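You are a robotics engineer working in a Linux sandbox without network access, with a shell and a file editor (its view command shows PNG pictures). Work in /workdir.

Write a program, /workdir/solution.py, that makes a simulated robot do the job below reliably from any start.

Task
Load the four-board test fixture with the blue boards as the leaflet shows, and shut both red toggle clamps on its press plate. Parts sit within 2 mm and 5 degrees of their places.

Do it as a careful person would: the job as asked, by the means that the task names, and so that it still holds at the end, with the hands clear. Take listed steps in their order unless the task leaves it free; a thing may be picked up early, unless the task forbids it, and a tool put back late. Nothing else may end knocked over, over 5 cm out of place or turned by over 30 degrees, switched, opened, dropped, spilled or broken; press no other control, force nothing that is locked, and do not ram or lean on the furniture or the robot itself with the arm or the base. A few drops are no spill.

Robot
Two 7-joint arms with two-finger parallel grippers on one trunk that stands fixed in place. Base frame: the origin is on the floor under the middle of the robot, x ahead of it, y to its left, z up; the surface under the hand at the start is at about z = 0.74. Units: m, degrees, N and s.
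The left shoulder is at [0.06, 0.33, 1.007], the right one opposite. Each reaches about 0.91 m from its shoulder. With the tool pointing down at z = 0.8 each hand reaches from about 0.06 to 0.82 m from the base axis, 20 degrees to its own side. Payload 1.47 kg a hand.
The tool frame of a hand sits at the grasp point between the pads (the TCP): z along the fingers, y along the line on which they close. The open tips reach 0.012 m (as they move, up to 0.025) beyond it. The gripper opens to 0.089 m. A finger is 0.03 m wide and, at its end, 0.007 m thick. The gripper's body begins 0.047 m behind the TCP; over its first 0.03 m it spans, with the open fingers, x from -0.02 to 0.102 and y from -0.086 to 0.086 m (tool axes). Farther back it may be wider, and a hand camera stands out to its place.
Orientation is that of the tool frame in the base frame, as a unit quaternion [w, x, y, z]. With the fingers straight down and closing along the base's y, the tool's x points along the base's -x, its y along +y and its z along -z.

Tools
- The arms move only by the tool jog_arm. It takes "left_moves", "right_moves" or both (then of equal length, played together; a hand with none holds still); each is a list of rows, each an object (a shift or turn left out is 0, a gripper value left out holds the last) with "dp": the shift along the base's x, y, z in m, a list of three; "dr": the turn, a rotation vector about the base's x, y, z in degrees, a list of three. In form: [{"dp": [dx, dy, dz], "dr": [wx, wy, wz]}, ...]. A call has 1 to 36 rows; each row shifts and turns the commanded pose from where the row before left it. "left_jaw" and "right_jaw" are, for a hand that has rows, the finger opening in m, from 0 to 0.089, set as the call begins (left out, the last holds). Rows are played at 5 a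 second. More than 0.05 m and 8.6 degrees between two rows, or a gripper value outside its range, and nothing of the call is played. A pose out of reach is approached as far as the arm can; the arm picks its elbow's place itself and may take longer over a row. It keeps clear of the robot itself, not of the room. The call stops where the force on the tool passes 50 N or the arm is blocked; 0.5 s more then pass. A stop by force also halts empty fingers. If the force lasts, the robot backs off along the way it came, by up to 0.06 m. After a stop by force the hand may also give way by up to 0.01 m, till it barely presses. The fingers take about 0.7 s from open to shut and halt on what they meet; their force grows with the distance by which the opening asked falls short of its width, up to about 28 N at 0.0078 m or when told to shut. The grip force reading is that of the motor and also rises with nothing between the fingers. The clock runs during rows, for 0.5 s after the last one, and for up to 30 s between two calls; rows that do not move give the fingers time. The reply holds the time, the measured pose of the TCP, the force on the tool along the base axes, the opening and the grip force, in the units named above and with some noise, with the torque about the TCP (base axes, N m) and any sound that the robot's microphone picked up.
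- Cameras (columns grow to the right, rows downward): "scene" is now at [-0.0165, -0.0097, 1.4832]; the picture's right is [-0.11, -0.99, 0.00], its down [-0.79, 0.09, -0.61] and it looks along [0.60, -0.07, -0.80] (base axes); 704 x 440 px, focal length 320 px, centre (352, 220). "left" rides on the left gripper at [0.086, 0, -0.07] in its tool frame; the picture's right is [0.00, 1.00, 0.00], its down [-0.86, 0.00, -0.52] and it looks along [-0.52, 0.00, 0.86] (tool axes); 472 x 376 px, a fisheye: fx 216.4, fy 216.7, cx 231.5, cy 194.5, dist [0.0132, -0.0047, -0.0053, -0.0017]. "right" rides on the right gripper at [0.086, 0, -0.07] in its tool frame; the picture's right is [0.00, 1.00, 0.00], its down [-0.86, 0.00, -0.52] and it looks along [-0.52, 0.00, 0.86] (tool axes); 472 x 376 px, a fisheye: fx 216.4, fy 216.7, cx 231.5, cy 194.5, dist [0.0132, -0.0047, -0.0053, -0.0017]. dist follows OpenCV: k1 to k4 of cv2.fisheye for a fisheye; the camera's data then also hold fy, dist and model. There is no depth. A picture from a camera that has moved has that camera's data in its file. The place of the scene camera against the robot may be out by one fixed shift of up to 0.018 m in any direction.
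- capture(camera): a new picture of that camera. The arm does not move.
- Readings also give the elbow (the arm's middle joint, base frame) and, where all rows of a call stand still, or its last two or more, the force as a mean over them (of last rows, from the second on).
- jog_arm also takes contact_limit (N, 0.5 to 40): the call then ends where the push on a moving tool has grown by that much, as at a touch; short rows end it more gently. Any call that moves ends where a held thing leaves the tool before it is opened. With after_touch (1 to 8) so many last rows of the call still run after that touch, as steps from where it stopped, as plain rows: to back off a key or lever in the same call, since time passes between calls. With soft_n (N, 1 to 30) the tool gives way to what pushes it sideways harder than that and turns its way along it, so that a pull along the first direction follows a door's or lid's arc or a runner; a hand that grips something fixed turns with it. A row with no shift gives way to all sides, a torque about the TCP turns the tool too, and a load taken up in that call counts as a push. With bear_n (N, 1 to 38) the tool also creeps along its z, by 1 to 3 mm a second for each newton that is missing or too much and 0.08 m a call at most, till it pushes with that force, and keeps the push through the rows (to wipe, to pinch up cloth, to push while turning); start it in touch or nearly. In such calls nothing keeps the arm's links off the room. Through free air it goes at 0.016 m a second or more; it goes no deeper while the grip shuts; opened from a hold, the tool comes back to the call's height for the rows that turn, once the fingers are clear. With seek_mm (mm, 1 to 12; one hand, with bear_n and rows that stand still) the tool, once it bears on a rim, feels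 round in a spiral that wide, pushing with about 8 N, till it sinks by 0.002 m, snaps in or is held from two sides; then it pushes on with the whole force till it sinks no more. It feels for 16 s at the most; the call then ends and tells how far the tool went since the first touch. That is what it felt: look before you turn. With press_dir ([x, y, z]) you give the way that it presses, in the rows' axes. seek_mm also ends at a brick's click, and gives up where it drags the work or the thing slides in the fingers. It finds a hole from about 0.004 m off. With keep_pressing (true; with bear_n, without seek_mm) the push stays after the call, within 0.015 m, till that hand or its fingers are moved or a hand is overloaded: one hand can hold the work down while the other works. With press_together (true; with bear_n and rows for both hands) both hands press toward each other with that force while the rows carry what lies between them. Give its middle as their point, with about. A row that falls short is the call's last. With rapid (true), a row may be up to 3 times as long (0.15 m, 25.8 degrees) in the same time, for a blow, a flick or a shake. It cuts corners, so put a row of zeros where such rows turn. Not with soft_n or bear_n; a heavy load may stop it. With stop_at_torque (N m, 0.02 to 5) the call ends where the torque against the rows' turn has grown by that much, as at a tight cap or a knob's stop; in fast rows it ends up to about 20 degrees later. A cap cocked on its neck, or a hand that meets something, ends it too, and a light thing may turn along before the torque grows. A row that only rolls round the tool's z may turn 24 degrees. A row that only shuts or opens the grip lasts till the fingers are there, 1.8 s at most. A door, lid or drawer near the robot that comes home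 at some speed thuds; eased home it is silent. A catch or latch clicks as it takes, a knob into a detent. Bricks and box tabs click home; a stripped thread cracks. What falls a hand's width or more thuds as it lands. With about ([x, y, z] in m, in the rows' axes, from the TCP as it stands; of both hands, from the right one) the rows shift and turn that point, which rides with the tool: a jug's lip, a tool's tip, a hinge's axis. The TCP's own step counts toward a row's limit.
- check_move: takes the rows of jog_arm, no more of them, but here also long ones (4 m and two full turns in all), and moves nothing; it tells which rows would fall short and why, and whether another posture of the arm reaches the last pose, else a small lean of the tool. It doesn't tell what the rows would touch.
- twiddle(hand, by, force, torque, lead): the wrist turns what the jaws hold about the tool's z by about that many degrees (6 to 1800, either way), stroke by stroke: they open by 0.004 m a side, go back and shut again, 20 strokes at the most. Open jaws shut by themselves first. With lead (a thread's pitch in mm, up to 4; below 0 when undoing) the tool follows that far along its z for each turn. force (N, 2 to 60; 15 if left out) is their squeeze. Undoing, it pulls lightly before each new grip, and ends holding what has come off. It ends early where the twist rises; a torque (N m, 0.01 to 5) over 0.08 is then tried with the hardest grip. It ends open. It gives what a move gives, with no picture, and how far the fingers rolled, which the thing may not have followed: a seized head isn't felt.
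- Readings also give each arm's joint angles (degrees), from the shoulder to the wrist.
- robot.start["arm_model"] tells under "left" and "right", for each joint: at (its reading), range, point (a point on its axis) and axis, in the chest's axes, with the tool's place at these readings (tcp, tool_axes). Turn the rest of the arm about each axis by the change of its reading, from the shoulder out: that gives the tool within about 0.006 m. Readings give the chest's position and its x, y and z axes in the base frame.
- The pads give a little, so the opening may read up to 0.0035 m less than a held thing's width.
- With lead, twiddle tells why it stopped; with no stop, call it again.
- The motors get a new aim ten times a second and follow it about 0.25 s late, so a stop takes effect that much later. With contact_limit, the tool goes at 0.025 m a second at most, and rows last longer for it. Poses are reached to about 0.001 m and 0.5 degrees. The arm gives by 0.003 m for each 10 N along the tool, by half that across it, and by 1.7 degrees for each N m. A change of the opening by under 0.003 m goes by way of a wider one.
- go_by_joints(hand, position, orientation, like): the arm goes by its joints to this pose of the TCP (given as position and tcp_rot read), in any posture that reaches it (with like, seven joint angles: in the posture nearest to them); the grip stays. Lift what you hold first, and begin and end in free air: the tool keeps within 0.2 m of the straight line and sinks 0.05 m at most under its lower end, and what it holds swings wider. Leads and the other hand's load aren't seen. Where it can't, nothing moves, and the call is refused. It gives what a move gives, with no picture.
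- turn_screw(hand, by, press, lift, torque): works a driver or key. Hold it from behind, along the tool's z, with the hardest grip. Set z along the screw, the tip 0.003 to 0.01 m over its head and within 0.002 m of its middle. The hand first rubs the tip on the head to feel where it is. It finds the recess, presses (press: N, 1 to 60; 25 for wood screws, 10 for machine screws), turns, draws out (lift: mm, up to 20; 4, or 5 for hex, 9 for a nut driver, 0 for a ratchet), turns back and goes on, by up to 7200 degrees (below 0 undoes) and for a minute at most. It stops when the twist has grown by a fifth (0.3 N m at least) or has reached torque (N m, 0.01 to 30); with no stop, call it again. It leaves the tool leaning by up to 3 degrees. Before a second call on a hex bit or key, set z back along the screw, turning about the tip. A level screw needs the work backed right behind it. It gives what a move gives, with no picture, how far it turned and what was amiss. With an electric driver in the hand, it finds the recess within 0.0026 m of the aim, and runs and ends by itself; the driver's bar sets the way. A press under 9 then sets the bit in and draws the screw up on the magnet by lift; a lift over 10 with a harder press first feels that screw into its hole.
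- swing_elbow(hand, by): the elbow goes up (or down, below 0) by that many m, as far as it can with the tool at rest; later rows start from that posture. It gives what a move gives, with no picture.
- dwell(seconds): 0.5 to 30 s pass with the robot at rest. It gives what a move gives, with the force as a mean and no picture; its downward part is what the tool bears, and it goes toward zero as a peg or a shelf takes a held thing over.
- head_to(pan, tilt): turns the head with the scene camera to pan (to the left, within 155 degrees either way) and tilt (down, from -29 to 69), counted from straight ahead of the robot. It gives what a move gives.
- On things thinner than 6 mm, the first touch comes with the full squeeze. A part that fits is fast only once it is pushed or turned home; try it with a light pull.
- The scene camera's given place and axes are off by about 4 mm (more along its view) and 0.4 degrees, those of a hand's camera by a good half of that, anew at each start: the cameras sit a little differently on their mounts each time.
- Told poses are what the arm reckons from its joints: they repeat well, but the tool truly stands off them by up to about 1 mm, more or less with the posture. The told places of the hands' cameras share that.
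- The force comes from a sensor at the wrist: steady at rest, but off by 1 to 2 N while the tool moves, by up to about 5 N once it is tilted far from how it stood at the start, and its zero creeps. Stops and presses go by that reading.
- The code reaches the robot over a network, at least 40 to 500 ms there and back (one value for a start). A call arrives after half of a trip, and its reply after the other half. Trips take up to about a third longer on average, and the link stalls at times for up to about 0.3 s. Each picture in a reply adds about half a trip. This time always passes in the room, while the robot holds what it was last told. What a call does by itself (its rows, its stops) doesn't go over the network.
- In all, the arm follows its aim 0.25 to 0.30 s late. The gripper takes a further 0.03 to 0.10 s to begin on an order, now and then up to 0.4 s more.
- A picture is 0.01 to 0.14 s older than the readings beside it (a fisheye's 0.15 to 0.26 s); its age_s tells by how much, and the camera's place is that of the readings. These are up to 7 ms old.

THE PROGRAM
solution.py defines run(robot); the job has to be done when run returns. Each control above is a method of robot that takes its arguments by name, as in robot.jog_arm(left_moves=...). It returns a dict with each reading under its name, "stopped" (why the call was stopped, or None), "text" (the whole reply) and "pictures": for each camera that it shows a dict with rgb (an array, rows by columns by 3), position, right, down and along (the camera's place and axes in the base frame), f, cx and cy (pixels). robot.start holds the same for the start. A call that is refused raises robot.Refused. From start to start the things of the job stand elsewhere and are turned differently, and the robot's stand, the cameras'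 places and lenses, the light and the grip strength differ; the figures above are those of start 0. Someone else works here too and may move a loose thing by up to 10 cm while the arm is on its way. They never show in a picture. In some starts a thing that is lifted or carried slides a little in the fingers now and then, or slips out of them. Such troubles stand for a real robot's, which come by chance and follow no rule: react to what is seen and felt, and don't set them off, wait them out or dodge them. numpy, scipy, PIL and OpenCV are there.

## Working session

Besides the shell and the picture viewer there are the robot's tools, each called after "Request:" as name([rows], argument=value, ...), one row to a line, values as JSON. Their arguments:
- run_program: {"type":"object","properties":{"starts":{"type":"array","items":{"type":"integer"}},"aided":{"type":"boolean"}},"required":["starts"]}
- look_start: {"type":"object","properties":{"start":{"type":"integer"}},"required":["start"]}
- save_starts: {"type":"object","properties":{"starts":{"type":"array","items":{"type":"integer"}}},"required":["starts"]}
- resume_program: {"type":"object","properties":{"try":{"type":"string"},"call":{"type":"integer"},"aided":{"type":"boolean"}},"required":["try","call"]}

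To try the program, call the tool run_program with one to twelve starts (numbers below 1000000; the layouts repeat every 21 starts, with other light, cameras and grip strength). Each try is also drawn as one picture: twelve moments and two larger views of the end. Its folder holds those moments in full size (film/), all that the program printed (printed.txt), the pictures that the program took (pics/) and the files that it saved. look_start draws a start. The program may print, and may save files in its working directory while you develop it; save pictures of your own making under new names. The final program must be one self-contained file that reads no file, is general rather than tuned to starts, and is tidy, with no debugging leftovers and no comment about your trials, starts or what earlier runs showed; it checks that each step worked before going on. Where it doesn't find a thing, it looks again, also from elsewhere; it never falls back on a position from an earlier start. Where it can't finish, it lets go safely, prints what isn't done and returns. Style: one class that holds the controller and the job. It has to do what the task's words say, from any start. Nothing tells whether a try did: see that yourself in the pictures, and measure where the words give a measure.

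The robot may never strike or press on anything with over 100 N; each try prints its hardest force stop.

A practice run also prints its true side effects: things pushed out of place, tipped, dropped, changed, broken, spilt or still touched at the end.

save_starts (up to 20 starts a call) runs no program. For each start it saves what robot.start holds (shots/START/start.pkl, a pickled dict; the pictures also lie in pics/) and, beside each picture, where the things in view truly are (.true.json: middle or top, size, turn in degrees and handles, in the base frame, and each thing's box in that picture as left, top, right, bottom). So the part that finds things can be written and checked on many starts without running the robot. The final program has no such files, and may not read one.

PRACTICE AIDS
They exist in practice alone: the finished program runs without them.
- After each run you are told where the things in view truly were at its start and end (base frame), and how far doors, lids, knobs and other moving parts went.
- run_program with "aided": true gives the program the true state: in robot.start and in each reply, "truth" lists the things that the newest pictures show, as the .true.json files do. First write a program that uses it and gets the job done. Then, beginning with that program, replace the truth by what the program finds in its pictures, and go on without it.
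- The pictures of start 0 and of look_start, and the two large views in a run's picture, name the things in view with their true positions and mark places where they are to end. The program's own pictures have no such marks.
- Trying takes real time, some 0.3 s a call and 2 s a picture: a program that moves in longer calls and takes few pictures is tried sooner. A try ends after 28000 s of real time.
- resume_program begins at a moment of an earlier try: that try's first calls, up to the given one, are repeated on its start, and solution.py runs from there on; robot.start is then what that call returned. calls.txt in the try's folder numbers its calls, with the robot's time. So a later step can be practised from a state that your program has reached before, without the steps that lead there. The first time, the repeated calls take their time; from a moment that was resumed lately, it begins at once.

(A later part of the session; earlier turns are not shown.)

Request:
run_program(starts=[131,132,133,134,135,136,137,138,139,140,141,142])

```text
start 131: the program ran to its end; ended at 462 s after 176 calls; force stops 0; side effects: none; picture: runs/027_start131/film.png
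truly, at the start (base frame, m): guide post middle [0.808, -0.325, 0.78], turned 90.0 degrees; guide post middle [0.808, -0.375, 0.78], turned 90.0 degrees; probe nest middle [0.638, 0.334, 0.752], turned 131.0 degrees; timer board middle [0.458, -0.075, 0.749], turned 83.0 degrees; timer board middle [0.428, 0.061, 0.749], turned -18.0 degrees; timer board middle [0.55, -0.09, 0.758], turned -179.0 degrees; timer board middle [0.454, -0.224, 0.749], turned 144.0 degrees; press plate middle [0.608, -0.401, 0.772], turned 159.0 degrees; first clamp bar middle [0.688, 0.088, 0.871], turned to 88.0 degrees (shut 0.0, open 88.0); first toggle clamp middle [0.688, 0.128, 0.854], turned to 58.0 degrees (shut 0.0, open 58.0); second clamp bar middle [0.688, -0.188, 0.871], turned to 88.0 degrees (shut 0.0, open 88.0); second toggle clamp middle [0.688, -0.227, 0.854], turned to 58.0 degrees (shut 0.0, open 58.0)
truly, at the end (base frame, m): guide post middle [0.74, -0.156, 0.8], turned 91.0 degrees; guide post middle [0.74, 0.056, 0.8], turned 135.0 degrees; probe nest middle [0.687, -0.049, 0.794], turned -90.0 degrees; timer board middle [0.718, 0.003, 0.802], turned -90.0 degrees; timer board middle [0.656, -0.101, 0.802], turned -90.0 degrees; timer board middle [0.656, 0.003, 0.802], turned -90.0 degrees; timer board middle [0.718, -0.101, 0.802], turned -90.0 degrees; press plate middle [0.688, -0.049, 0.819], turned -90.0 degrees; second toggle clamp middle [0.688, -0.185, 0.877], turned to -0.0 degrees (shut 0.0, open 58.0)
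truly, parts that move: first clamp bar turns from 0 (shut) to 88 (open) degrees: 88 at the start, 0 to 88 on the way, 0 at the end; first toggle clamp turns from 0 (shut) to 58 (open) degrees: 58 at the start, -0 to 58 on the way, -0 at the end; second clamp bar turns from 0 (shut) to 88 (open) degrees: 88 at the start, 0 to 88 on the way, 0 at the end; second toggle clamp turns from 0 (shut) to 58 (open) degrees: 58 at the start, -0 to 58 on the way, -0 at the end
The fixture is loaded and both clamps are shut.

start 132: the program ran to its end; ended at 1876 s after 335 calls; force stops 0; side effects: none; picture: runs/027_start132/film.png
truly, at the start (base frame, m): guide post middle [0.808, -0.325, 0.78], turned 90.0 degrees; guide post middle [0.808, -0.375, 0.78], turned 90.0 degrees; probe nest middle [0.661, 0.3, 0.752], turned -42.0 degrees; timer board middle [0.456, 0.066, 0.749], turned -20.0 degrees; timer board middle [0.561, -0.108, 0.757], turned -111.0 degrees; timer board middle [0.44, -0.066, 0.749], turned -161.0 degrees; timer board middle [0.506, -0.236, 0.754], turned -173.0 degrees; press plate middle [0.535, -0.384, 0.772], turned 7.0 degrees; second clamp bar middle [0.688, -0.188, 0.871], turned to 88.0 degrees (shut 0.0, open 88.0); second toggle clamp middle [0.688, -0.227, 0.854], turned to 58.0 degrees (shut 0.0, open 58.0); first clamp bar middle [0.688, 0.088, 0.871], turned to 88.0 degrees (shut 0.0, open 88.0); first toggle clamp middle [0.688, 0.128, 0.854], turned to 58.0 degrees (shut 0.0, open 58.0)
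truly, at the end (base frame, m): guide post middle [0.74, -0.156, 0.8], turned 90.0 degrees; guide post middle [0.74, 0.056, 0.8], turned 135.0 degrees; probe nest middle [0.688, -0.05, 0.794], turned -90.0 degrees; timer board middle [0.657, 0.002, 0.802], turned -90.0 degrees; timer board middle [0.72, -0.102, 0.802], turned -90.0 degrees; timer board middle [0.657, -0.102, 0.802], turned -90.0 degrees; timer board middle [0.582, -0.174, 0.751], turned -97.0 degrees; press plate middle [0.535, -0.384, 0.772], turned 7.0 degrees; second toggle clamp middle [0.688, -0.227, 0.854], turned to 58.0 degrees (shut 0.0, open 58.0); second clamp bar middle [0.688, -0.188, 0.871], turned to 88.0 degrees (shut 0.0, open 88.0)
truly, parts that move: second clamp bar turns from 0 (shut) to 88 (open) degrees: 88 at the start, 88 to 88 on the way, 88 at the end; second toggle clamp turns from 0 (shut) to 58 (open) degrees: 58 at the start, 58 to 58 on the way, 58 at the end; first clamp bar turns from 0 (shut) to 88 (open) degrees: 88 at the start, 88 to 88 on the way, 88 at the end; first toggle clamp turns from 0 (shut) to 58 (open) degrees: 58 at the start, 58 to 58 on the way, 58 at the end
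Trouble: the board slipped out of the fingers.
Trouble: the board slipped out of the fingers.
Trouble: there is no way to grasp the board.
Trouble: there is no way to grasp the board.
Trouble: there is no way to grasp the board.
Trouble: there is no way to grasp the board.
Trouble: there is no way to grasp the board.
Trouble: there is no way to grasp the board.
Trouble: there is no way to grasp the board.
Trouble: there is no way to grasp the board.
Trouble: there is no way to grasp the board.
Trouble: there is no way to grasp the board.
Trouble: there is no way to grasp the board.
Trouble: there is no way to grasp the board.
Trouble: there is no way to grasp the board.
Trouble: there is no way to grasp the board.
Trouble: there is no way to grasp the board.
Trouble: there is no way to grasp the board.
Trouble: there is no way to grasp the board.
Trouble: there is no way to grasp the board.
Not done: board not in place; press plate not in place; left clamp not shut; right clamp not shut

start 133: the program ran to its end; ended at 471 s after 185 calls; force stops 0; side effects: none; picture: runs/027_start133/film.png
truly, at the start (base frame, m): guide post middle [0.758, -0.325, 0.78], turned 90.0 degrees; guide post middle [0.758, -0.375, 0.78], turned 90.0 degrees; probe nest middle [0.669, 0.321, 0.752], turned -173.0 degrees; timer board middle [0.346, -0.063, 0.749], turned -176.0 degrees; timer board middle [0.382, 0.027, 0.749], turned 108.0 degrees; timer board middle [0.491, -0.078, 0.758], turned 32.0 degrees; timer board middle [0.404, -0.16, 0.749], turned -86.0 degrees; press plate middle [0.548, -0.435, 0.772], turned -157.0 degrees; first clamp bar middle [0.638, 0.088, 0.871], turned to 88.0 degrees (shut 0.0, open 88.0); first toggle clamp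 middle [0.638, 0.128, 0.854], turned to 58.0 degrees (shut 0.0, open 58.0); second clamp bar middle [0.638, -0.188, 0.871], turned to 88.0 degrees (shut 0.0, open 88.0); second toggle clamp middle [0.638, -0.227, 0.854], turned to 58.0 degrees (shut 0.0, open 58.0)
truly, at the end (base frame, m): guide post middle [0.69, 0.056, 0.801], turned 90.0 degrees; guide post middle [0.69, -0.156, 0.8], turned -75.0 degrees; probe nest middle [0.639, -0.05, 0.794], turned -90.0 degrees; timer board middle [0.608, -0.102, 0.802], turned -90.0 degrees; timer board middle [0.67, -0.102, 0.802], turned -90.0 degrees; timer board middle [0.607, 0.003, 0.802], turned -90.0 degrees; timer board middle [0.669, 0.003, 0.802], turned -90.0 degrees; press plate middle [0.639, -0.05, 0.819], turned -90.0 degrees; second toggle clamp middle [0.638, -0.185, 0.877], turned to -0.0 degrees (shut 0.0, open 58.0); second clamp bar middle [0.638, -0.163, 0.835], turned to 0.0 degrees (shut 0.0, open 88.0); first toggle clamp middle [0.638, 0.085, 0.877], turned to -0.0 degrees (shut 0.0, open 58.0)
truly, parts that move: first clamp bar turns from 0 (shut) to 88 (open) degrees: 88 at the start, 0 to 88 on the way, 0 at the end; first toggle clamp turns from 0 (shut) to 58 (open) degrees: 58 at the start, -0 to 58 on the way, -0 at the end; second clamp bar turns from 0 (shut) to 88 (open) degrees: 88 at the start, 0 to 88 on the way, 0 at the end; second toggle clamp turns from 0 (shut) to 58 (open) degrees: 58 at the start, -0 to 58 on the way, -0 at the end
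The fixture is loaded and both clamps are shut.

start 134: the program ran to its end; ended at 485 s after 191 calls; force stops 0; side effects: none; picture: runs/027_start134/film.png
truly, at the start (base frame, m): guide post middle [0.808, -0.325, 0.78], turned 90.0 degrees; guide post middle [0.808, -0.375, 0.78], turned 90.0 degrees; probe nest middle [0.685, 0.342, 0.752], turned -132.0 degrees; timer board middle [0.549, 0.062, 0.758], turned 21.0 degrees; timer board middle [0.47, -0.047, 0.749], turned 0.0 degrees; timer board middle [0.57, -0.175, 0.756], turned -109.0 degrees; timer board middle [0.486, -0.216, 0.75], turned 114.0 degrees; press plate middle [0.616, -0.442, 0.772], turned 72.0 degrees; first clamp bar middle [0.688, 0.088, 0.871], turned to 88.0 degrees (shut 0.0, open 88.0); second clamp bar middle [0.688, -0.188, 0.871], turned to 88.0 degrees (shut 0.0, open 88.0); first toggle clamp middle [0.688, 0.128, 0.854], turned to 58.0 degrees (shut 0.0, open 58.0); second toggle clamp middle [0.688, -0.227, 0.854], turned to 58.0 degrees (shut 0.0, open 58.0)
truly, at the end (base frame, m): guide post middle [0.741, 0.056, 0.801], turned 136.0 degrees; probe nest middle [0.688, -0.05, 0.794], turned -90.0 degrees; timer board middle [0.657, -0.102, 0.802], turned -90.0 degrees; timer board middle [0.657, 0.001, 0.802], turned -90.0 degrees; timer board middle [0.719, 0.002, 0.802], turned -90.0 degrees; timer board middle [0.719, -0.102, 0.802], turned -90.0 degrees; press plate middle [0.689, -0.05, 0.819], turned -90.0 degrees; second toggle clamp middle [0.688, -0.185, 0.877], turned to -0.0 degrees (shut 0.0, open 58.0)
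truly, parts that move: first clamp bar turns from 0 (shut) to 88 (open) degrees: 88 at the start, 0 to 88 on the way, 0 at the end; second clamp bar turns from 0 (shut) to 88 (open) degrees: 88 at the start, 0 to 88 on the way, 0 at the end; first toggle clamp turns from 0 (shut) to 58 (open) degrees: 58 at the start, -0 to 58 on the way, -0 at the end; second toggle clamp turns from 0 (shut) to 58 (open) degrees: 58 at the start, -0 to 58 on the way, -0 at the end
Trouble: the guide post was not seen in its bush.
The fixture is loaded and both clamps are shut.

start 135: the program ran to its end; ended at 475 s after 193 calls; force stops 0; side effects: none; picture: runs/027_start135/film.png
truly, at the start (base frame, m): guide post middle [0.808, -0.375, 0.78], turned 90.0 degrees; guide post middle [0.808, -0.425, 0.78], turned 90.0 degrees; probe nest middle [0.556, 0.28, 0.752], turned 132.0 degrees; timer board middle [0.475, 0.02, 0.749], turned 62.0 degrees; timer board middle [0.561, -0.241, 0.757], turned -127.0 degrees; timer board middle [0.428, -0.117, 0.749], turned 106.0 degrees; timer board middle [0.485, -0.333, 0.749], turned 159.0 degrees; press plate middle [0.668, -0.442, 0.772], turned 91.0 degrees; second clamp bar middle [0.688, -0.238, 0.871], turned to 88.0 degrees (shut 0.0, open 88.0); second toggle clamp middle [0.688, -0.277, 0.854], turned to 58.0 degrees (shut 0.0, open 58.0); first clamp bar middle [0.688, 0.038, 0.871], turned to 88.0 degrees (shut 0.0, open 88.0); first toggle clamp middle [0.688, 0.078, 0.854], turned to 58.0 degrees (shut 0.0, open 58.0)
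truly, at the end (base frame, m): guide post middle [0.74, 0.006, 0.8], turned 120.0 degrees; probe nest middle [0.688, -0.1, 0.794], turned -90.0 degrees; timer board middle [0.657, -0.152, 0.802], turned -90.0 degrees; timer board middle [0.719, -0.049, 0.802], turned -90.0 degrees; timer board middle [0.657, -0.048, 0.802], turned -90.0 degrees; timer board middle [0.719, -0.152, 0.802], turned -90.0 degrees; press plate middle [0.688, -0.1, 0.819], turned -90.0 degrees; second toggle clamp middle [0.688, -0.235, 0.877], turned to -0.0 degrees (shut 0.0, open 58.0); second clamp bar middle [0.688, -0.213, 0.835], turned to 0.0 degrees (shut 0.0, open 88.0)
truly, parts that move: second clamp bar turns from 0 (shut) to 88 (open) degrees: 88 at the start, 0 to 88 on the way, 0 at the end; second toggle clamp turns from 0 (shut) to 58 (open) degrees: 58 at the start, -0 to 58 on the way, -0 at the end; first clamp bar turns from 0 (shut) to 88 (open) degrees: 88 at the start, 0 to 88 on the way, 0 at the end; first toggle clamp turns from 0 (shut) to 58 (open) degrees: 58 at the start, -0 to 58 on the way, -0 at the end
The fixture is loaded and both clamps are shut.

start 136: the program ran to its end; ended at 555 s after 272 calls; force stops 0; side effects: none; picture: runs/027_start136/film.png
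truly, at the start (base frame, m): guide post middle [0.758, -0.175, 0.78], turned 90.0 degrees; guide post middle [0.758, -0.225, 0.78], turned 90.0 degrees; probe nest middle [0.679, 0.496, 0.752], turned -52.0 degrees; timer board middle [0.377, 0.183, 0.749], turned 159.0 degrees; timer board middle [0.476, 0.353, 0.749], turned -14.0 degrees; timer board middle [0.517, 0.047, 0.755], turned -90.0 degrees; timer board middle [0.476, 0.163, 0.757], turned 114.0 degrees; press plate middle [0.542, -0.226, 0.772], turned -29.0 degrees; second clamp bar middle [0.638, -0.038, 0.871], turned to 88.0 degrees (shut 0.0, open 88.0); second toggle clamp middle [0.638, -0.077, 0.854], turned to 58.0 degrees (shut 0.0, open 58.0); first clamp bar middle [0.638, 0.238, 0.871], turned to 88.0 degrees (shut 0.0, open 88.0); first toggle clamp middle [0.638, 0.277, 0.854], turned to 58.0 degrees (shut 0.0, open 58.0)
truly, at the end (base frame, m): guide post middle [0.69, 0.206, 0.8], turned 98.0 degrees; guide post middle [0.69, -0.006, 0.8], turned 104.0 degrees; probe nest middle [0.638, 0.099, 0.794], turned -90.0 degrees; timer board middle [0.669, 0.048, 0.802], turned -90.0 degrees; timer board middle [0.669, 0.152, 0.802], turned -90.0 degrees; timer board middle [0.607, 0.048, 0.802], turned -90.0 degrees; timer board middle [0.607, 0.152, 0.802], turned -90.0 degrees; press plate middle [0.638, 0.099, 0.819], turned -90.0 degrees; first toggle clamp middle [0.638, 0.235, 0.877], turned to -0.0 degrees (shut 0.0, open 58.0); first clamp bar middle [0.638, 0.213, 0.835], turned to 0.0 degrees (shut 0.0, open 88.0)
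truly, parts that move: second clamp bar turns from 0 (shut) to 88 (open) degrees: 88 at the start, 0 to 88 on the way, 0 at the end; second toggle clamp turns from 0 (shut) to 58 (open) degrees: 58 at the start, -0 to 58 on the way, -0 at the end; first clamp bar turns from 0 (shut) to 88 (open) degrees: 88 at the start, 0 to 88 on the way, 0 at the end; first toggle clamp turns from 0 (shut) to 58 (open) degrees: 58 at the start, -0 to 58 on the way, -0 at the end
Trouble: the board is no longer where it was.
The fixture is loaded and both clamps are shut.

start 137: the program ran to its end; ended at 432 s after 180 calls; force stops 0; side effects: none; picture: runs/027_start137/film.png
truly, at the start (base frame, m): guide post middle [0.758, -0.225, 0.78], turned 90.0 degrees; guide post middle [0.758, -0.275, 0.78], turned 90.0 degrees; probe nest middle [0.493, 0.437, 0.752], turned -87.0 degrees; timer board middle [0.376, 0.02, 0.749], turned 102.0 degrees; timer board middle [0.493, 0.226, 0.758], turned 128.0 degrees; timer board middle [0.674, -0.175, 0.749], turned 9.0 degrees; timer board middle [0.406, -0.084, 0.749], turned 166.0 degrees; press plate middle [0.42, -0.278, 0.772], turned 66.0 degrees; first toggle clamp middle [0.638, 0.228, 0.854], turned to 58.0 degrees (shut 0.0, open 58.0); first clamp bar middle [0.638, 0.188, 0.871], turned to 88.0 degrees (shut 0.0, open 88.0)
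truly, at the end (base frame, m): guide post middle [0.69, 0.156, 0.801], turned 105.0 degrees; probe nest middle [0.639, 0.05, 0.794], turned -90.0 degrees; timer board middle [0.607, 0.102, 0.802], turned -90.0 degrees; timer board middle [0.608, -0.002, 0.802], turned -90.0 degrees; timer board middle [0.669, -0.002, 0.802], turned -90.0 degrees; timer board middle [0.669, 0.102, 0.802], turned -90.0 degrees; press plate middle [0.638, 0.049, 0.819], turned -90.0 degrees; first toggle clamp middle [0.638, 0.185, 0.877], turned to -0.0 degrees (shut 0.0, open 58.0); first clamp bar middle [0.638, 0.163, 0.835], turned to 0.0 degrees (shut 0.0, open 88.0); second toggle clamp middle [0.638, -0.085, 0.877], turned to -0.0 degrees (shut 0.0, open 58.0)
truly, parts that move: first toggle clamp turns from 0 (shut) to 58 (open) degrees: 58 at the start, -0 to 58 on the way, -0 at the end; first clamp bar turns from 0 (shut) to 88 (open) degrees: 88 at the start, 0 to 88 on the way, 0 at the end; second toggle clamp turns from 0 (shut) to 58 (open) degrees: 58 at the start, -0 to 58 on the way, -0 at the end; second clamp bar turns from 0 (shut) to 88 (open) degrees: 88 at the start, 0 to 88 on the way, 0 at the end
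The fixture is loaded and both clamps are shut.

start 138: the program ran to its end; ended at 487 s after 198 calls; force stops 0; side effects: none; picture: runs/027_start138/film.png
truly, at the start (base frame, m): guide post middle [0.758, -0.275, 0.78], turned 90.0 degrees; guide post middle [0.758, -0.325, 0.78], turned 90.0 degrees; probe nest middle [0.491, 0.325, 0.752], turned 149.0 degrees; timer board middle [0.412, 0.133, 0.749], turned 120.0 degrees; timer board middle [0.364, -0.061, 0.749], turned -76.0 degrees; timer board middle [0.497, 0.036, 0.758], turned -105.0 degrees; timer board middle [0.436, -0.072, 0.749], turned 91.0 degrees; press plate middle [0.562, -0.342, 0.772], turned -167.0 degrees; first clamp bar middle [0.638, 0.138, 0.871], turned to 88.0 degrees (shut 0.0, open 88.0); first toggle clamp middle [0.638, 0.178, 0.854], turned to 58.0 degrees (shut 0.0, open 58.0); second clamp bar middle [0.638, -0.138, 0.871], turned to 88.0 degrees (shut 0.0, open 88.0); second toggle clamp middle [0.638, -0.177, 0.854], turned to 58.0 degrees (shut 0.0, open 58.0)
truly, at the end (base frame, m): guide post middle [0.69, 0.106, 0.8], turned 104.0 degrees; guide post middle [0.69, -0.106, 0.8], turned 90.0 degrees; probe nest middle [0.638, 0.0, 0.794], turned -90.0 degrees; timer board middle [0.668, -0.052, 0.802], turned -90.0 degrees; timer board middle [0.606, -0.052, 0.802], turned -90.0 degrees; timer board middle [0.669, 0.052, 0.802], turned -90.0 degrees; timer board middle [0.607, 0.053, 0.802], turned -90.0 degrees; press plate middle [0.638, 0.0, 0.819], turned -90.0 degrees; first toggle clamp middle [0.638, 0.135, 0.877], turned to -0.0 degrees (shut 0.0, open 58.0); second toggle clamp middle [0.638, -0.135, 0.877], turned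 to -0.0 degrees (shut 0.0, open 58.0); first clamp bar middle [0.638, 0.113, 0.835], turned to 0.0 degrees (shut 0.0, open 88.0); second clamp bar middle [0.638, -0.113, 0.835], turned to 0.0 degrees (shut 0.0, open 88.0)
truly, parts that move: first clamp bar turns from 0 (shut) to 88 (open) degrees: 88 at the start, 0 to 88 on the way, 0 at the end; first toggle clamp turns from 0 (shut) to 58 (open) degrees: 58 at the start, -0 to 58 on the way, -0 at the end; second clamp bar turns from 0 (shut) to 88 (open) degrees: 88 at the start, 0 to 88 on the way, 0 at the end; second toggle clamp turns from 0 (shut) to 58 (open) degrees: 58 at the start, -0 to 58 on the way, -0 at the end
Trouble: the board is no longer where it was.
Trouble: the board slipped out of the fingers.
The fixture is loaded and both clamps are shut.

start 139: the program ran to its end; ended at 452 s after 191 calls; force stops 0; side effects: none; picture: runs/027_start139/film.png
truly, at the start (base frame, m): guide post middle [0.758, -0.325, 0.78], turned 90.0 degrees; guide post middle [0.758, -0.375, 0.78], turned 90.0 degrees; probe nest middle [0.649, 0.328, 0.752], turned -10.0 degrees; timer board middle [0.369, -0.008, 0.749], turned 162.0 degrees; timer board middle [0.493, -0.137, 0.758], turned 11.0 degrees; timer board middle [0.462, -0.23, 0.755], turned -10.0 degrees; timer board middle [0.396, -0.151, 0.749], turned -89.0 degrees; press plate middle [0.542, -0.428, 0.772], turned 62.0 degrees; first clamp bar middle [0.638, 0.088, 0.871], turned to 88.0 degrees (shut 0.0, open 88.0); first toggle clamp middle [0.638, 0.128, 0.854], turned to 58.0 degrees (shut 0.0, open 58.0); second clamp bar middle [0.638, -0.188, 0.871], turned to 88.0 degrees (shut 0.0, open 88.0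); second toggle clamp middle [0.638, -0.227, 0.854], turned to 58.0 degrees (shut 0.0, open 58.0); leaflet middle [0.86, -0.017, 0.873], turned -90.0 degrees
truly, at the end (base frame, m): guide post middle [0.69, 0.056, 0.8], turned 150.0 degrees; guide post middle [0.69, -0.156, 0.8], turned 91.0 degrees; probe nest middle [0.637, -0.049, 0.794], turned -90.0 degrees; timer board middle [0.669, 0.003, 0.802], turned -90.0 degrees; timer board middle [0.607, -0.102, 0.802], turned -90.0 degrees; timer board middle [0.668, -0.102, 0.802], turned -90.0 degrees; timer board middle [0.606, 0.002, 0.802], turned -91.0 degrees; press plate middle [0.638, -0.049, 0.819], turned -90.0 degrees; second toggle clamp middle [0.638, -0.185, 0.877], turned to -0.0 degrees (shut 0.0, open 58.0); second clamp bar middle [0.638, -0.163, 0.835], turned to 0.0 degrees (shut 0.0, open 88.0); first toggle clamp middle [0.638, 0.085, 0.877], turned to -0.0 degrees (shut 0.0, open 58.0)
truly, parts that move: first clamp bar turns from 0 (shut) to 88 (open) degrees: 88 at the start, 0 to 88 on the way, 0 at the end; first toggle clamp turns from 0 (shut) to 58 (open) degrees: 58 at the start, -0 to 58 on the way, -0 at the end; second clamp bar turns from 0 (shut) to 88 (open) degrees: 88 at the start, 0 to 88 on the way, 0 at the end; second toggle clamp turns from 0 (shut) to 58 (open) degrees: 58 at the start, -0 to 58 on the way, -0 at the end
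Trouble: the probe nest slipped out of the fingers.
Trouble: the probe nest slipped out of the fingers.
The fixture is loaded and both clamps are shut.

start 140: the program ran to its end; ended at 434 s after 184 calls; force stops 0; side effects: none; picture: runs/027_start140/film.png
truly, at the start (base frame, m): guide post middle [0.808, -0.225, 0.78], turned 90.0 degrees; guide post middle [0.808, -0.275, 0.78], turned 90.0 degrees; probe nest middle [0.667, 0.375, 0.752], turned 93.0 degrees; timer board middle [0.543, 0.2, 0.758], turned -90.0 degrees; timer board middle [0.41, -0.005, 0.749], turned 149.0 degrees; timer board middle [0.549, 0.052, 0.758], turned 47.0 degrees; timer board middle [0.526, -0.088, 0.757], turned 77.0 degrees; press plate middle [0.559, -0.271, 0.772], turned -29.0 degrees; second clamp bar middle [0.688, -0.088, 0.871], turned to 88.0 degrees (shut 0.0, open 88.0); second toggle clamp middle [0.688, -0.127, 0.854], turned to 58.0 degrees (shut 0.0, open 58.0); first clamp bar middle [0.688, 0.188, 0.871], turned to 88.0 degrees (shut 0.0, open 88.0); first toggle clamp middle [0.688, 0.228, 0.854], turned to 58.0 degrees (shut 0.0, open 58.0)
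truly, at the end (base frame, m): guide post middle [0.74, -0.056, 0.8], turned 75.0 degrees; guide post middle [0.74, 0.156, 0.8], turned 104.0 degrees; probe nest middle [0.687, 0.05, 0.794], turned -90.0 degrees; timer board middle [0.657, -0.002, 0.802], turned -90.0 degrees; timer board middle [0.656, 0.102, 0.802], turned -90.0 degrees; timer board middle [0.718, 0.102, 0.802], turned -90.0 degrees; timer board middle [0.718, -0.002, 0.802], turned -90.0 degrees; press plate middle [0.687, 0.051, 0.819], turned -90.0 degrees; first toggle clamp middle [0.688, 0.185, 0.877], turned to -0.0 degrees (shut 0.0, open 58.0)
truly, parts that move: second clamp bar turns from 0 (shut) to 88 (open) degrees: 88 at the start, 0 to 88 on the way, 0 at the end; second toggle clamp turns from 0 (shut) to 58 (open) degrees: 58 at the start, -0 to 58 on the way, -0 at the end; first clamp bar turns from 0 (shut) to 88 (open) degrees: 88 at the start, 0 to 88 on the way, 0 at the end; first toggle clamp turns from 0 (shut) to 58 (open) degrees: 58 at the start, -0 to 58 on the way, -0 at the end
The fixture is loaded and both clamps are shut.

start 141: the program ran to its end; ended at 853 s after 469 calls; force stops 0; side effects: none; picture: runs/027_start141/film.png
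truly, at the start (base frame, m): guide post middle [0.808, -0.275, 0.78], turned 90.0 degrees; guide post middle [0.808, -0.325, 0.78], turned 90.0 degrees; probe nest middle [0.549, 0.376, 0.752], turned 114.0 degrees; timer board middle [0.498, 0.117, 0.754], turned -122.0 degrees; timer board middle [0.719, 0.242, 0.749], turned -61.0 degrees; timer board middle [0.549, -0.136, 0.758], turned 14.0 degrees; timer board middle [0.421, -0.107, 0.749], turned -119.0 degrees; press plate middle [0.477, -0.309, 0.772], turned 161.0 degrees; first clamp bar middle [0.688, 0.138, 0.871], turned to 88.0 degrees (shut 0.0, open 88.0); first toggle clamp middle [0.688, 0.177, 0.854], turned to 58.0 degrees (shut 0.0, open 58.0); second clamp bar middle [0.688, -0.138, 0.871], turned to 88.0 degrees (shut 0.0, open 88.0); second toggle clamp middle [0.688, -0.177, 0.854], turned to 58.0 degrees (shut 0.0, open 58.0)
truly, at the end (base frame, m): guide post middle [0.74, -0.106, 0.8], turned 90.0 degrees; guide post middle [0.74, 0.106, 0.8], turned 105.0 degrees; probe nest middle [0.688, 0.0, 0.794], turned -90.0 degrees; timer board middle [0.657, -0.053, 0.802], turned -90.0 degrees; timer board middle [0.719, -0.052, 0.802], turned -90.0 degrees; timer board middle [0.719, 0.051, 0.802], turned -90.0 degrees; timer board middle [0.657, 0.051, 0.802], turned -90.0 degrees; press plate middle [0.688, 0.0, 0.819], turned -90.0 degrees; second toggle clamp middle [0.688, -0.135, 0.877], turned to -0.0 degrees (shut 0.0, open 58.0); first toggle clamp middle [0.688, 0.135, 0.877], turned to -0.0 degrees (shut 0.0, open 58.0)
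truly, parts that move: first clamp bar turns from 0 (shut) to 88 (open) degrees: 88 at the start, 0 to 88 on the way, 0 at the end; first toggle clamp turns from 0 (shut) to 58 (open) degrees: 58 at the start, -0 to 58 on the way, -0 at the end; second clamp bar turns from 0 (shut) to 88 (open) degrees: 88 at the start, 0 to 88 on the way, 0 at the end; second toggle clamp turns from 0 (shut) to 58 (open) degrees: 58 at the start, -0 to 58 on the way, -0 at the end
Trouble: the board slipped out of the fingers.
Trouble: the press plate slipped out of the fingers.
Trouble: the fingers met something on the way to the press plate.
Trouble: the fingers met something on the way to the press plate.
Trouble: the fingers met something on the way to the press plate.
Trouble: the fingers met something on the way to the press plate.
Trouble: the fingers met something on the way to the press plate.
Trouble: the fingers met something on the way to the press plate.
Trouble: the fingers met something on the way to the press plate.
Trouble: the fingers met something on the way to the press plate.
Trouble: the fingers met something on the way to the press plate.
The fixture is loaded and both clamps are shut.

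start 142: the program ran to its end; ended at 461 s after 221 calls; force stops 0; side effects: none; picture: runs/027_start142/film.png
truly, at the start (base frame, m): guide post middle [0.758, -0.175, 0.78], turned 90.0 degrees; guide post middle [0.758, -0.225, 0.78], turned 90.0 degrees; probe nest middle [0.666, 0.471, 0.752], turned -98.0 degrees; timer board middle [0.418, 0.354, 0.749], turned -34.0 degrees; timer board middle [0.449, 0.032, 0.754], turned -68.0 degrees; timer board middle [0.354, 0.025, 0.749], turned -2.0 degrees; timer board middle [0.476, 0.167, 0.757], turned -158.0 degrees; press plate middle [0.577, -0.276, 0.772], turned 160.0 degrees; second clamp bar middle [0.638, -0.038, 0.871], turned to 88.0 degrees (shut 0.0, open 88.0); second toggle clamp middle [0.638, -0.077, 0.854], turned to 58.0 degrees (shut 0.0, open 58.0); first clamp bar middle [0.638, 0.238, 0.871], turned to 88.0 degrees (shut 0.0, open 88.0); first toggle clamp middle [0.638, 0.278, 0.854], turned to 58.0 degrees (shut 0.0, open 58.0)
truly, at the end (base frame, m): guide post middle [0.69, 0.206, 0.8], turned 90.0 degrees; probe nest middle [0.638, 0.1, 0.794], turned -90.0 degrees; timer board middle [0.669, 0.048, 0.802], turned -90.0 degrees; timer board middle [0.607, 0.152, 0.802], turned -90.0 degrees; timer board middle [0.669, 0.152, 0.802], turned -90.0 degrees; timer board middle [0.607, 0.047, 0.802], turned -90.0 degrees; press plate middle [0.638, 0.101, 0.819], turned -90.0 degrees; first toggle clamp middle [0.638, 0.235, 0.877], turned to -0.0 degrees (shut 0.0, open 58.0); first clamp bar middle [0.638, 0.213, 0.835], turned to 0.0 degrees (shut 0.0, open 88.0)
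truly, parts that move: second clamp bar turns from 0 (shut) to 88 (open) degrees: 88 at the start, 0 to 88 on the way, 0 at the end; second toggle clamp turns from 0 (shut) to 58 (open) degrees: 58 at the start, -0 to 58 on the way, -0 at the end; first clamp bar turns from 0 (shut) to 88 (open) degrees: 88 at the start, 0 to 88 on the way, 0 at the end; first toggle clamp turns from 0 (shut) to 58 (open) degrees: 58 at the start, -0 to 58 on the way, -0 at the end
The fixture is loaded and both clamps are shut.
```

View /workdir/runs/027_start132/film.png

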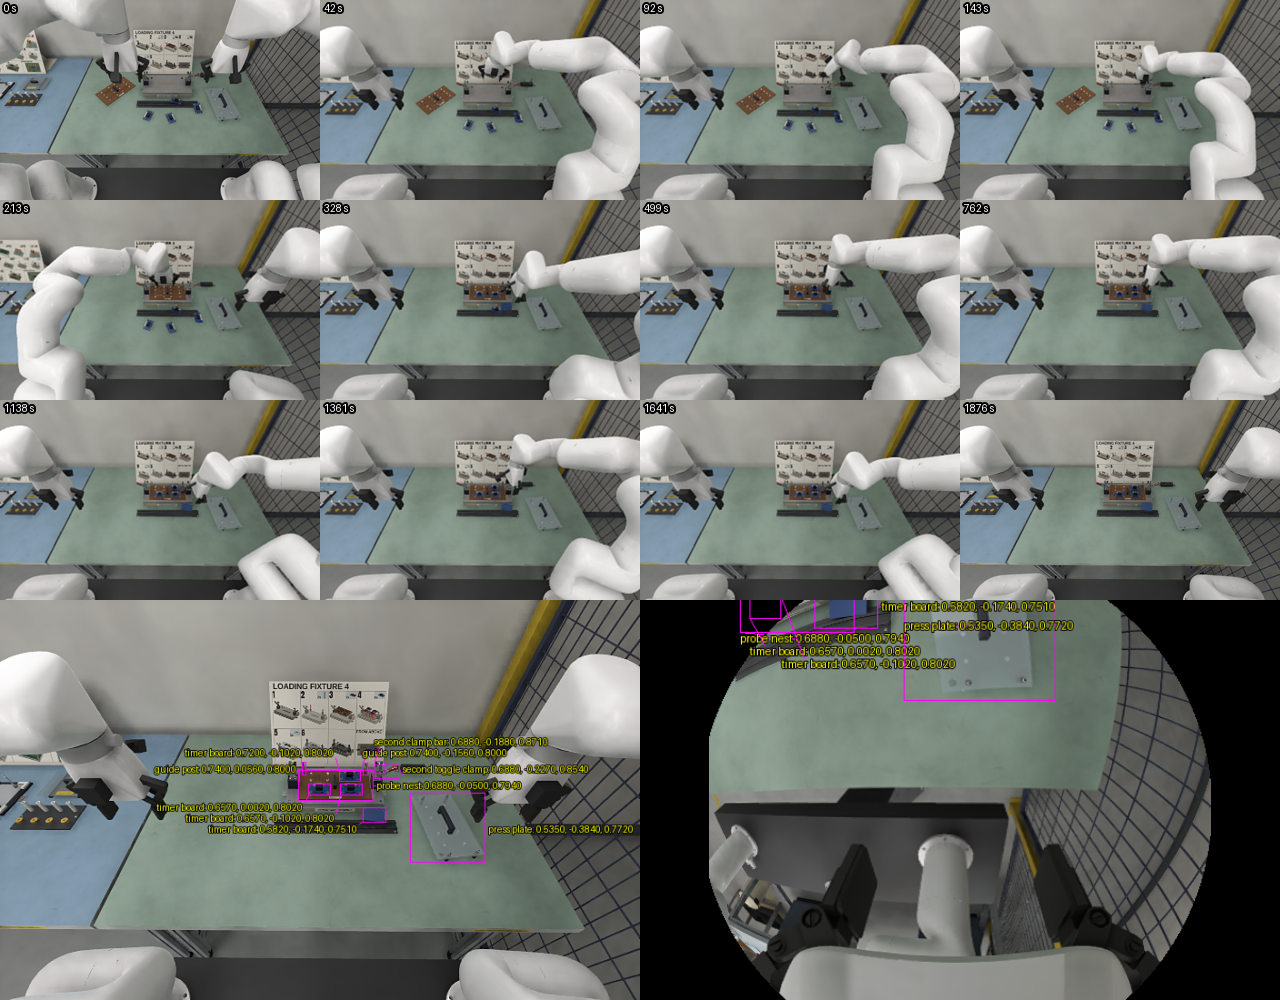

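```bash
cd /workdir && ls runs/027_start132 runs/027_start132/film && ls runs/027_start132/pics | wc -l && head -c 1500 runs/027_start132/calls.txt; cp solution.py sol_027.py; cat dev/mkres.py; cat dev/lib.py
```

```text
runs/027_start132:
calls.txt
film
film.png
pics
printed.txt
solution.py

runs/027_start132/film:
00_0s.png
01_42s.png
02_92s.png
03_143s.png
04_213s.png
05_328s.png
06_499s.png
07_762s.png
08_1138s.png
09_1361s.png
10_1641s.png
11_1876s.png
270
1 3.5 s go_by_joints
2 7.1 s go_by_joints
3 8.3 s head_to
4 8.5 s capture
5 14.0 s jog_arm
6 14.2 s capture
7 18.5 s jog_arm
8 18.7 s capture
9 22.8 s jog_arm
10 22.9 s capture
11 36.5 s jog_arm
12 38.4 s go_by_joints
13 42.2 s jog_arm
14 42.4 s capture
15 46.6 s jog_arm
16 46.8 s capture
17 51.0 s jog_arm
18 51.2 s capture
19 58.4 s jog_arm
20 58.6 s capture
21 64.2 s jog_arm
22 64.4 s capture
23 71.4 s jog_arm
24 71.6 s capture
25 75.7 s jog_arm
26 79.1 s jog_arm
27 80.4 s jog_arm
28 83.3 s jog_arm
29 91.5 s jog_arm
30 97.5 s jog_arm
31 97.7 s capture
32 99.5 s jog_arm
33 99.7 s capture
34 101.0 s jog_arm
35 108.5 s jog_arm
36 108.7 s capture
37 110.1 s jog_arm
38 111.9 s jog_arm
39 112.1 s capture
40 117.4 s jog_arm
41 120.6 s jog_arm
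42 121.9 s jog_arm
43 124.8 s jog_arm
44 132.4 s jog_arm
45 132.6 s capture
46 134.5 s jog_arm
47 134.6 s capture
48 135.9 s jog_arm
49 143.4 s jog_arm
50 143.6 s capture
51 145.1 s jog_arm
52 146.8 s jog_arm
53 147.0 s capture
54 152.2 s jog_arm
55 156.3 s jog_arm
56 156.5 s capture
57 159.8 s jog_arm
58 161.1 s jog_arm
59 164.1 s jog_arm
60 172.2 s jog_arm
61 173.2 s jog_arm
62 173.4 s capture
63 179.7 s jog_arm
64 179.8 s capture
65 181.4 s jog_arm
66 186.9 s jog_arm
67 187.1 s capture
68 188.8 s jog_arm
69 190.6 s jog_arm
70 190.8 s capture
71 198.7 s jog_arm
72 198.9 s capture
73 202.1 s jog_arm
74 203.4 s jog_arm
75 206.6 s jog_arm
76 208.8 s jog_arm
77 209.0 s capture
78 212.7 s jog_arm
79 212.9 s capture
80 220.8 s jog_arm
81 221.1 s """mkres.py RUN VIEW LOSTNAME x y : writes dev/inj_res.py, which restores the state of that view."""
exec(open('/workdir/dev/lib.py').read())
run,n=sys.argv[1],int(sys.argv[2])
mounts={};fix={}
for k in range(1,n+1):
    d=rv(run,k).d; mounts[d['camera']]=d['mount'].tolist(); fix[d['camera']]=None if d['fixture'] is None else d['fixture'].tolist()
d=rv(run,n).d
lost=f"self.lost=[SimpleNamespace(model=M['{sys.argv[3]}'],frame=shift({sys.argv[4]},{sys.argv[5]},0.82),seat=None)]" if len(sys.argv)>3 else ''
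open('dev/inj_res.py','w').write(f'''

class Resumed(Debug):
    def run(self):
        M={{m.name:m for m in (LEAFLET,HOLDER,*PARTS)}}
        self.mounts={{k:np.array(v) for k,v in {mounts!r}.items()}}
        self.fixture=np.array({d['fixture'].tolist()!r})
        self.fixture_by={{k:np.array(v) for k,v in {fix!r}.items() if k!='scene'}}
        self.things=[SimpleNamespace(model=M[m],frame=np.array(f),seat=s) for m,f,s in {[(m,f.tolist(),s) for m,f,s in d['things']]!r}]
        self.head_view=self.capture('scene')
        self.hand={d['camera']!r}
        self.references=[self.head_view]
        self.inspected=False
        {lost}
        super().run()
Debug=Resumed
''')
import sys,pickle,glob,os,time,json; sys.path.insert(0,'/workdir/dev')
for _f in sorted(glob.glob('/workdir/src/*.py')): exec(compile(open(_f).read(),_f,'exec'))
from cam import save,grid
from base import qmat
np.set_printoptions(precision=4,suppress=True,linewidth=170)
def getview(n,hand,mount=np.eye(4)):
    p=pickle.load(open('runs/'+n+'.pkl','rb')); r=p['reading']
    tool=pose(r[hand+'_position'],qmat(r[hand+'_tcp_rot']))
    v=make_view(p,mount,placed(tool,finger_boxes(r[hand+'_grip_width'])+PALM,0.003)); v.raw=p['rgb']; v.tool=tool; return v
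def draw(model,frame,view,sc=3,crop=True,reach=1.5,blockers=(),im=None):
    m=match_edges(model,frame,view,reach,blockers); px=project(view,apply(frame,m.points)); miss=((px-m.pixels)*m.across).sum(1)
    if im is None: im=cv2.resize((255*np.clip(view.rgb*0.5,0,1)**0.8).astype(np.uint8),None,fx=sc,fy=sc,interpolation=cv2.INTER_CUBIC)
    for p,s,d in zip(px,m.strength,miss):
        c=(0,255,0) if s>0.2 and abs(d)<0.8 else (255,255,0) if s>0.2 else (255,0,0)
        cv2.circle(im,tuple(int(round(((a+.5)*sc-.5)*16)) for a in p),14,c,-1,cv2.LINE_AA,4)
    if crop and len(px):
        g=10 if crop is True else crop
        lo=np.maximum((px.min(0)-g)*sc,0).astype(int); hi=((px.max(0)+g)*sc).astype(int); im=im[lo[1]:hi[1],lo[0]:hi[0]]
    return im
def show(f): return f'{np.round(f[:3,3]*1e3,1)} yaw {heading(f):.2f} lean {lean(f):.2f}'
def wire(view,boxes,sc=2,im=None,col=(0,255,255)):
    if im is None: im=cv2.resize((255*np.clip(view.rgb*0.5,0,1)**0.8).astype(np.uint8),None,fx=sc,fy=sc,interpolation=cv2.INTER_CUBIC)
    for m,h in boxes:
        for i,a in enumerate(CORNERS):
            for b in CORNERS[i+1:]:
                if (a!=b).sum()==1:
                    P=apply(m,(a+np.linspace(0,1,20)[:,None]*(b-a))*h); P=P[apply(inverse(view.frame),P)[:,2]>0.02]
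                    if len(P)>1: cv2.polylines(im,[np.clip(((project(view,P)+.5)*sc-.5)*16,-1e6,1e6).astype(np.int32)],False,col,1,cv2.LINE_AA,4)
    return im
def truth(s):
    th={}
    for c in ['scene','left','right']:
        for t in json.load(open(f'/workdir/shots/{s}/pics/000_{c}.true.json'))['things']: th[(t['name'],tuple(t['centre']))]=t
    return list(th.values())
MODELS={m.name:m for m in (FIXTURE,LEAFLET,HOLDER,POST,NEST,BOARD,PLATE,LEVER)}
def rv(run,n):
    d=pickle.load(open(glob.glob(f'/workdir/runs/{run}{"" if "start" in run else "*"}/v{n:03d}.pkl')[0],'rb'))
    v=make_view(d['picture'],d['mount'],d['blockers']); v.raw=d['picture']['rgb']; v.d=d; v.tool=d['tool']; return v
def rfits(run): return pickle.load(open(glob.glob(f'/workdir/runs/{run}{"" if "start" in run else "*"}/fits.pkl')[0],'rb'))
def overlay(run,n,sc=2):
    v=rv(run,n); im=cv2.resize((255*np.clip(v.rgb*0.5,0,1)**0.8).astype(np.uint8),None,fx=sc,fy=sc,interpolation=cv2.INTER_CUBIC)
    for name,ns,fr,q,bl in rfits(run):
        if ns==[n]: im=draw(MODELS[name],fr,v,sc,False,blockers=bl,im=im)
    cv2.putText(im,str(n),(5,25),0,.8,(255,255,0),2)
    return im
def loader(run,n,start=0,hand=None):
    """A FixtureLoader in the state of saved view n."""
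    v=rv(run,n); st=pickle.load(open(f'/workdir/shots/{start}/start.pkl','rb'))
    L=FixtureLoader(SimpleNamespace(start=st)); L.fixture=v.d['fixture']; L.hand=hand or v.d['camera']
    L.things=[SimpleNamespace(model=MODELS[m],frame=f,seat=s) for m,f,s in v.d['things']]
    L.tools={h:PARKING[h] for h in HANDS}
    if v.tool is not None: L.tools[v.d['camera']]=v.tool
    L.tool=lambda hand=None: L.tools[hand or L.hand]
    return L,v
```

```bash
cd /workdir && ls runs/027_start132/pics | grep png | tr '\n' ' ' ; sed -n 100,200p runs/027_start132/calls.txt | tr '\n' ';'; echo; ls runs/027_start141/pics | grep png | tr '\n' ' '; cat runs/027_start132/pics/$(ls runs/027_start132/pics | grep json | tail -1) | head -40
```

```text
000_left.png 000_right.png 000_scene.png 005_scene.png 008_left.png 010_left.png 013_left.png 019_right.png 021_right.png 024_right.png 027_right.png 030_right.png 033_right.png 043_right.png 045_right.png 049_right.png 052_right.png 061_right.png 063_right.png 067_right.png 070_right.png 074_left.png 082_left.png 084_left.png 088_left.png 091_left.png 094_left.png 099_left.png 102_left.png 104_left.png 110_left.png 112_left.png 116_left.png 119_left.png 121_left.png 127_left.png 129_left.png 133_left.png 136_left.png 140_right.png 146_right.png 149_right.png 151_right.png 153_right.png 156_right.png 158_right.png 163_right.png 166_right.png 169_right.png 172_right.png 175_right.png 178_right.png 180_right.png 183_right.png 186_right.png 189_right.png 192_right.png 194_right.png 196_right.png 198_right.png 201_right.png 204_right.png 206_right.png 208_right.png 210_right.png 213_right.png 215_right.png 218_right.png 221_right.png 223_right.png 226_right.png 228_right.png 230_right.png 233_right.png 235_right.png 237_right.png 240_right.png 242_right.png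 244_right.png 246_right.png 249_right.png 251_right.png 253_right.png 257_right.png 259_right.png 261_right.png 264_right.png 266_right.png 268_right.png 270_right.png 272_right.png 275_right.png 277_right.png 279_right.png 281_right.png 283_right.png 286_right.png 288_right.png 291_right.png 293_right.png 297_right.png 299_right.png 301_right.png 303_right.png 305_right.png 308_right.png 310_right.png 312_right.png 314_right.png 316_right.png 319_right.png 321_right.png 323_right.png 326_right.png 328_right.png 331_right.png 333_right.png 335_right.png 337_right.png 339_right.png 341_right.png 344_right.png 346_right.png 348_right.png 350_right.png 352_right.png 354_right.png 357_right.png 360_right.png 362_right.png 364_right.png 366_right.png 368_right.png 370_right.png 373_right.png 100 262.2 s jog_arm;101 262.4 s capture;102 264.5 s jog_arm;103 264.7 s capture;104 266.1 s jog_arm;105 267.9 s jog_arm;106 268.1 s capture;107 269.7 s jog_arm;108 271.4 s jog_arm;109 271.6 s capture;110 278.6 s jog_arm;111 282.1 s jog_arm;112 282.3 s capture;113 285.5 s jog_arm;114 286.8 s jog_arm;115 289.5 s jog_arm;116 292.6 s jog_arm;117 296.4 s jog_arm;118 296.6 s capture;119 328.2 s jog_arm;120 328.4 s capture;121 334.2 s jog_arm;122 334.4 s capture;123 337.9 s jog_arm;124 338.1 s capture;125 345.6 s jog_arm;126 345.8 s capture;127 350.9 s jog_arm;128 351.1 s capture;129 354.3 s jog_arm;130 355.6 s jog_arm;131 358.5 s jog_arm;132 362.8 s jog_arm;133 363.0 s capture;134 365.2 s jog_arm;135 365.4 s capture;136 366.8 s jog_arm;137 368.5 s jog_arm;138 368.7 s capture;139 370.3 s jog_arm;140 372.0 s jog_arm;141 372.2 s capture;142 405.2 s jog_arm;143 405.4 s capture;144 437.1 s jog_arm;145 437.3 s capture;146 445.4 s jog_arm;147 445.6 s capture;148 453.9 s jog_arm;149 456.7 s jog_arm;150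 456.9 s capture;151 464.8 s jog_arm;152 465.0 s capture;153 499.2 s jog_arm;154 499.4 s capture;155 531.8 s jog_arm;156 532.0 s capture;157 537.6 s jog_arm;158 537.9 s capture;159 542.3 s jog_arm;160 542.5 s capture;161 550.5 s jog_arm;162 550.7 s capture;163 582.9 s jog_arm;164 583.1 s capture;165 614.7 s jog_arm;166 614.9 s capture;167 620.8 s jog_arm;168 621.0 s capture;169 624.5 s jog_arm;170 624.7 s capture;171 632.7 s jog_arm;172 632.9 s capture;173 666.3 s jog_arm;174 666.5 s capture;175 698.1 s jog_arm;176 698.3 s capture;177 706.6 s jog_arm;178 706.8 s capture;179 715.3 s jog_arm;180 718.0 s jog_arm;181 718.2 s capture;182 727.7 s jog_arm;183 727.9 s capture;184 762.1 s jog_arm;185 762.4 s capture;186 794.8 s jog_arm;187 795.0 s capture;188 800.4 s jog_arm;189 800.6 s capture;190 805.0 s jog_arm;191 805.2 s capture;192 812.9 s jog_arm;193 813.1 s capture;194 845.3 s jog_arm;195 845.5 s capture;196 877.1 s jog_arm;197 877.3 s capture;198 883.1 s jog_arm;199 883.3 s capture;200 886.9 s jog_arm;
000_left.png 000_right.png 000_scene.png 005_scene.png 007_left.png 010_left.png 012_left.png 018_right.png 020_right.png 023_right.png 026_right.png 029_right.png 032_right.png 042_right.png 044_right.png 048_right.png 051_right.png 060_right.png 062_right.png 066_right.png 069_right.png 073_left.png 081_left.png 083_left.png 087_left.png 094_left.png 096_left.png 102_left.png 105_left.png 108_left.png 111_left.png 113_left.png 119_left.png 122_left.png 125_left.png 128_left.png 130_left.png 138_left.png 140_left.png 143_left.png 146_left.png 149_left.png 155_left.png 158_left.png 160_left.png 162_left.png 164_left.png 170_left.png 172_left.png 175_left.png 178_left.png 181_left.png 187_left.png 190_left.png 193_left.png 196_left.png 198_left.png 200_left.png 202_left.png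 205_left.png 210_left.png 212_left.png 215_left.png 218_left.png 220_left.png 223_left.png 225_left.png 229_right.png 236_right.png 238_right.png 240_right.png 245_right.png 247_right.png 249_right.png 253_right.png 256_right.png 258_right.png 262_right.png 264_right.png 267_right.png 271_right.png 273_right.png 275_right.png 279_right.png 282_right.png 284_right.png 288_right.png 290_right.png 292_right.png 297_right.png 299_right.png 301_right.png 305_right.png 308_right.png 310_right.png 314_right.png 316_right.png 319_right.png 370_right.png 372_right.png 375_right.png 378_right.png 472_right.png 514_left.png {"position": [0.6466, -0.0058, 0.9833], "right": [0.9674, -0.1187, 0.2236], "down": [-0.2005, -0.8986, 0.3904], "along": [0.1545, -0.4225, -0.8931], "f": 216.4, "cx": 231.5, "cy": 194.5, "fy": 216.7, "dist": [0.0132, -0.0047, -0.0053, -0.0017], "model": "fisheye", "age_s": 0.194}
```

```bash
cd /workdir && python - <<'EOF'
import cv2,numpy as np
def g(run,names,out,cols=3,sc=1.3):
    ims=[]
    for n in names:
        im=cv2.imread(f'runs/{run}/pics/{n}.png'); im=cv2.resize(im,None,fx=sc,fy=sc,interpolation=cv2.INTER_CUBIC); cv2.putText(im,n,(5,22),0,.7,(0,255,255),2); ims.append(im)
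    while len(ims)%cols: ims.append(ims[0]*0)
    cv2.imwrite(out,np.vstack([np.hstack(ims[i:i+cols]) for i in range(0,len(ims),cols)]))
g('027_start132',['140_right','146_right','149_right','151_right','153_right','169_right'],'pics/m.png')
g('027_start141',['229_right','236_right','238_right','240_right','245_right','247_right','249_right','253_right','319_right'],'pics/m2.png')
EOF
```

```text
(no output)
```

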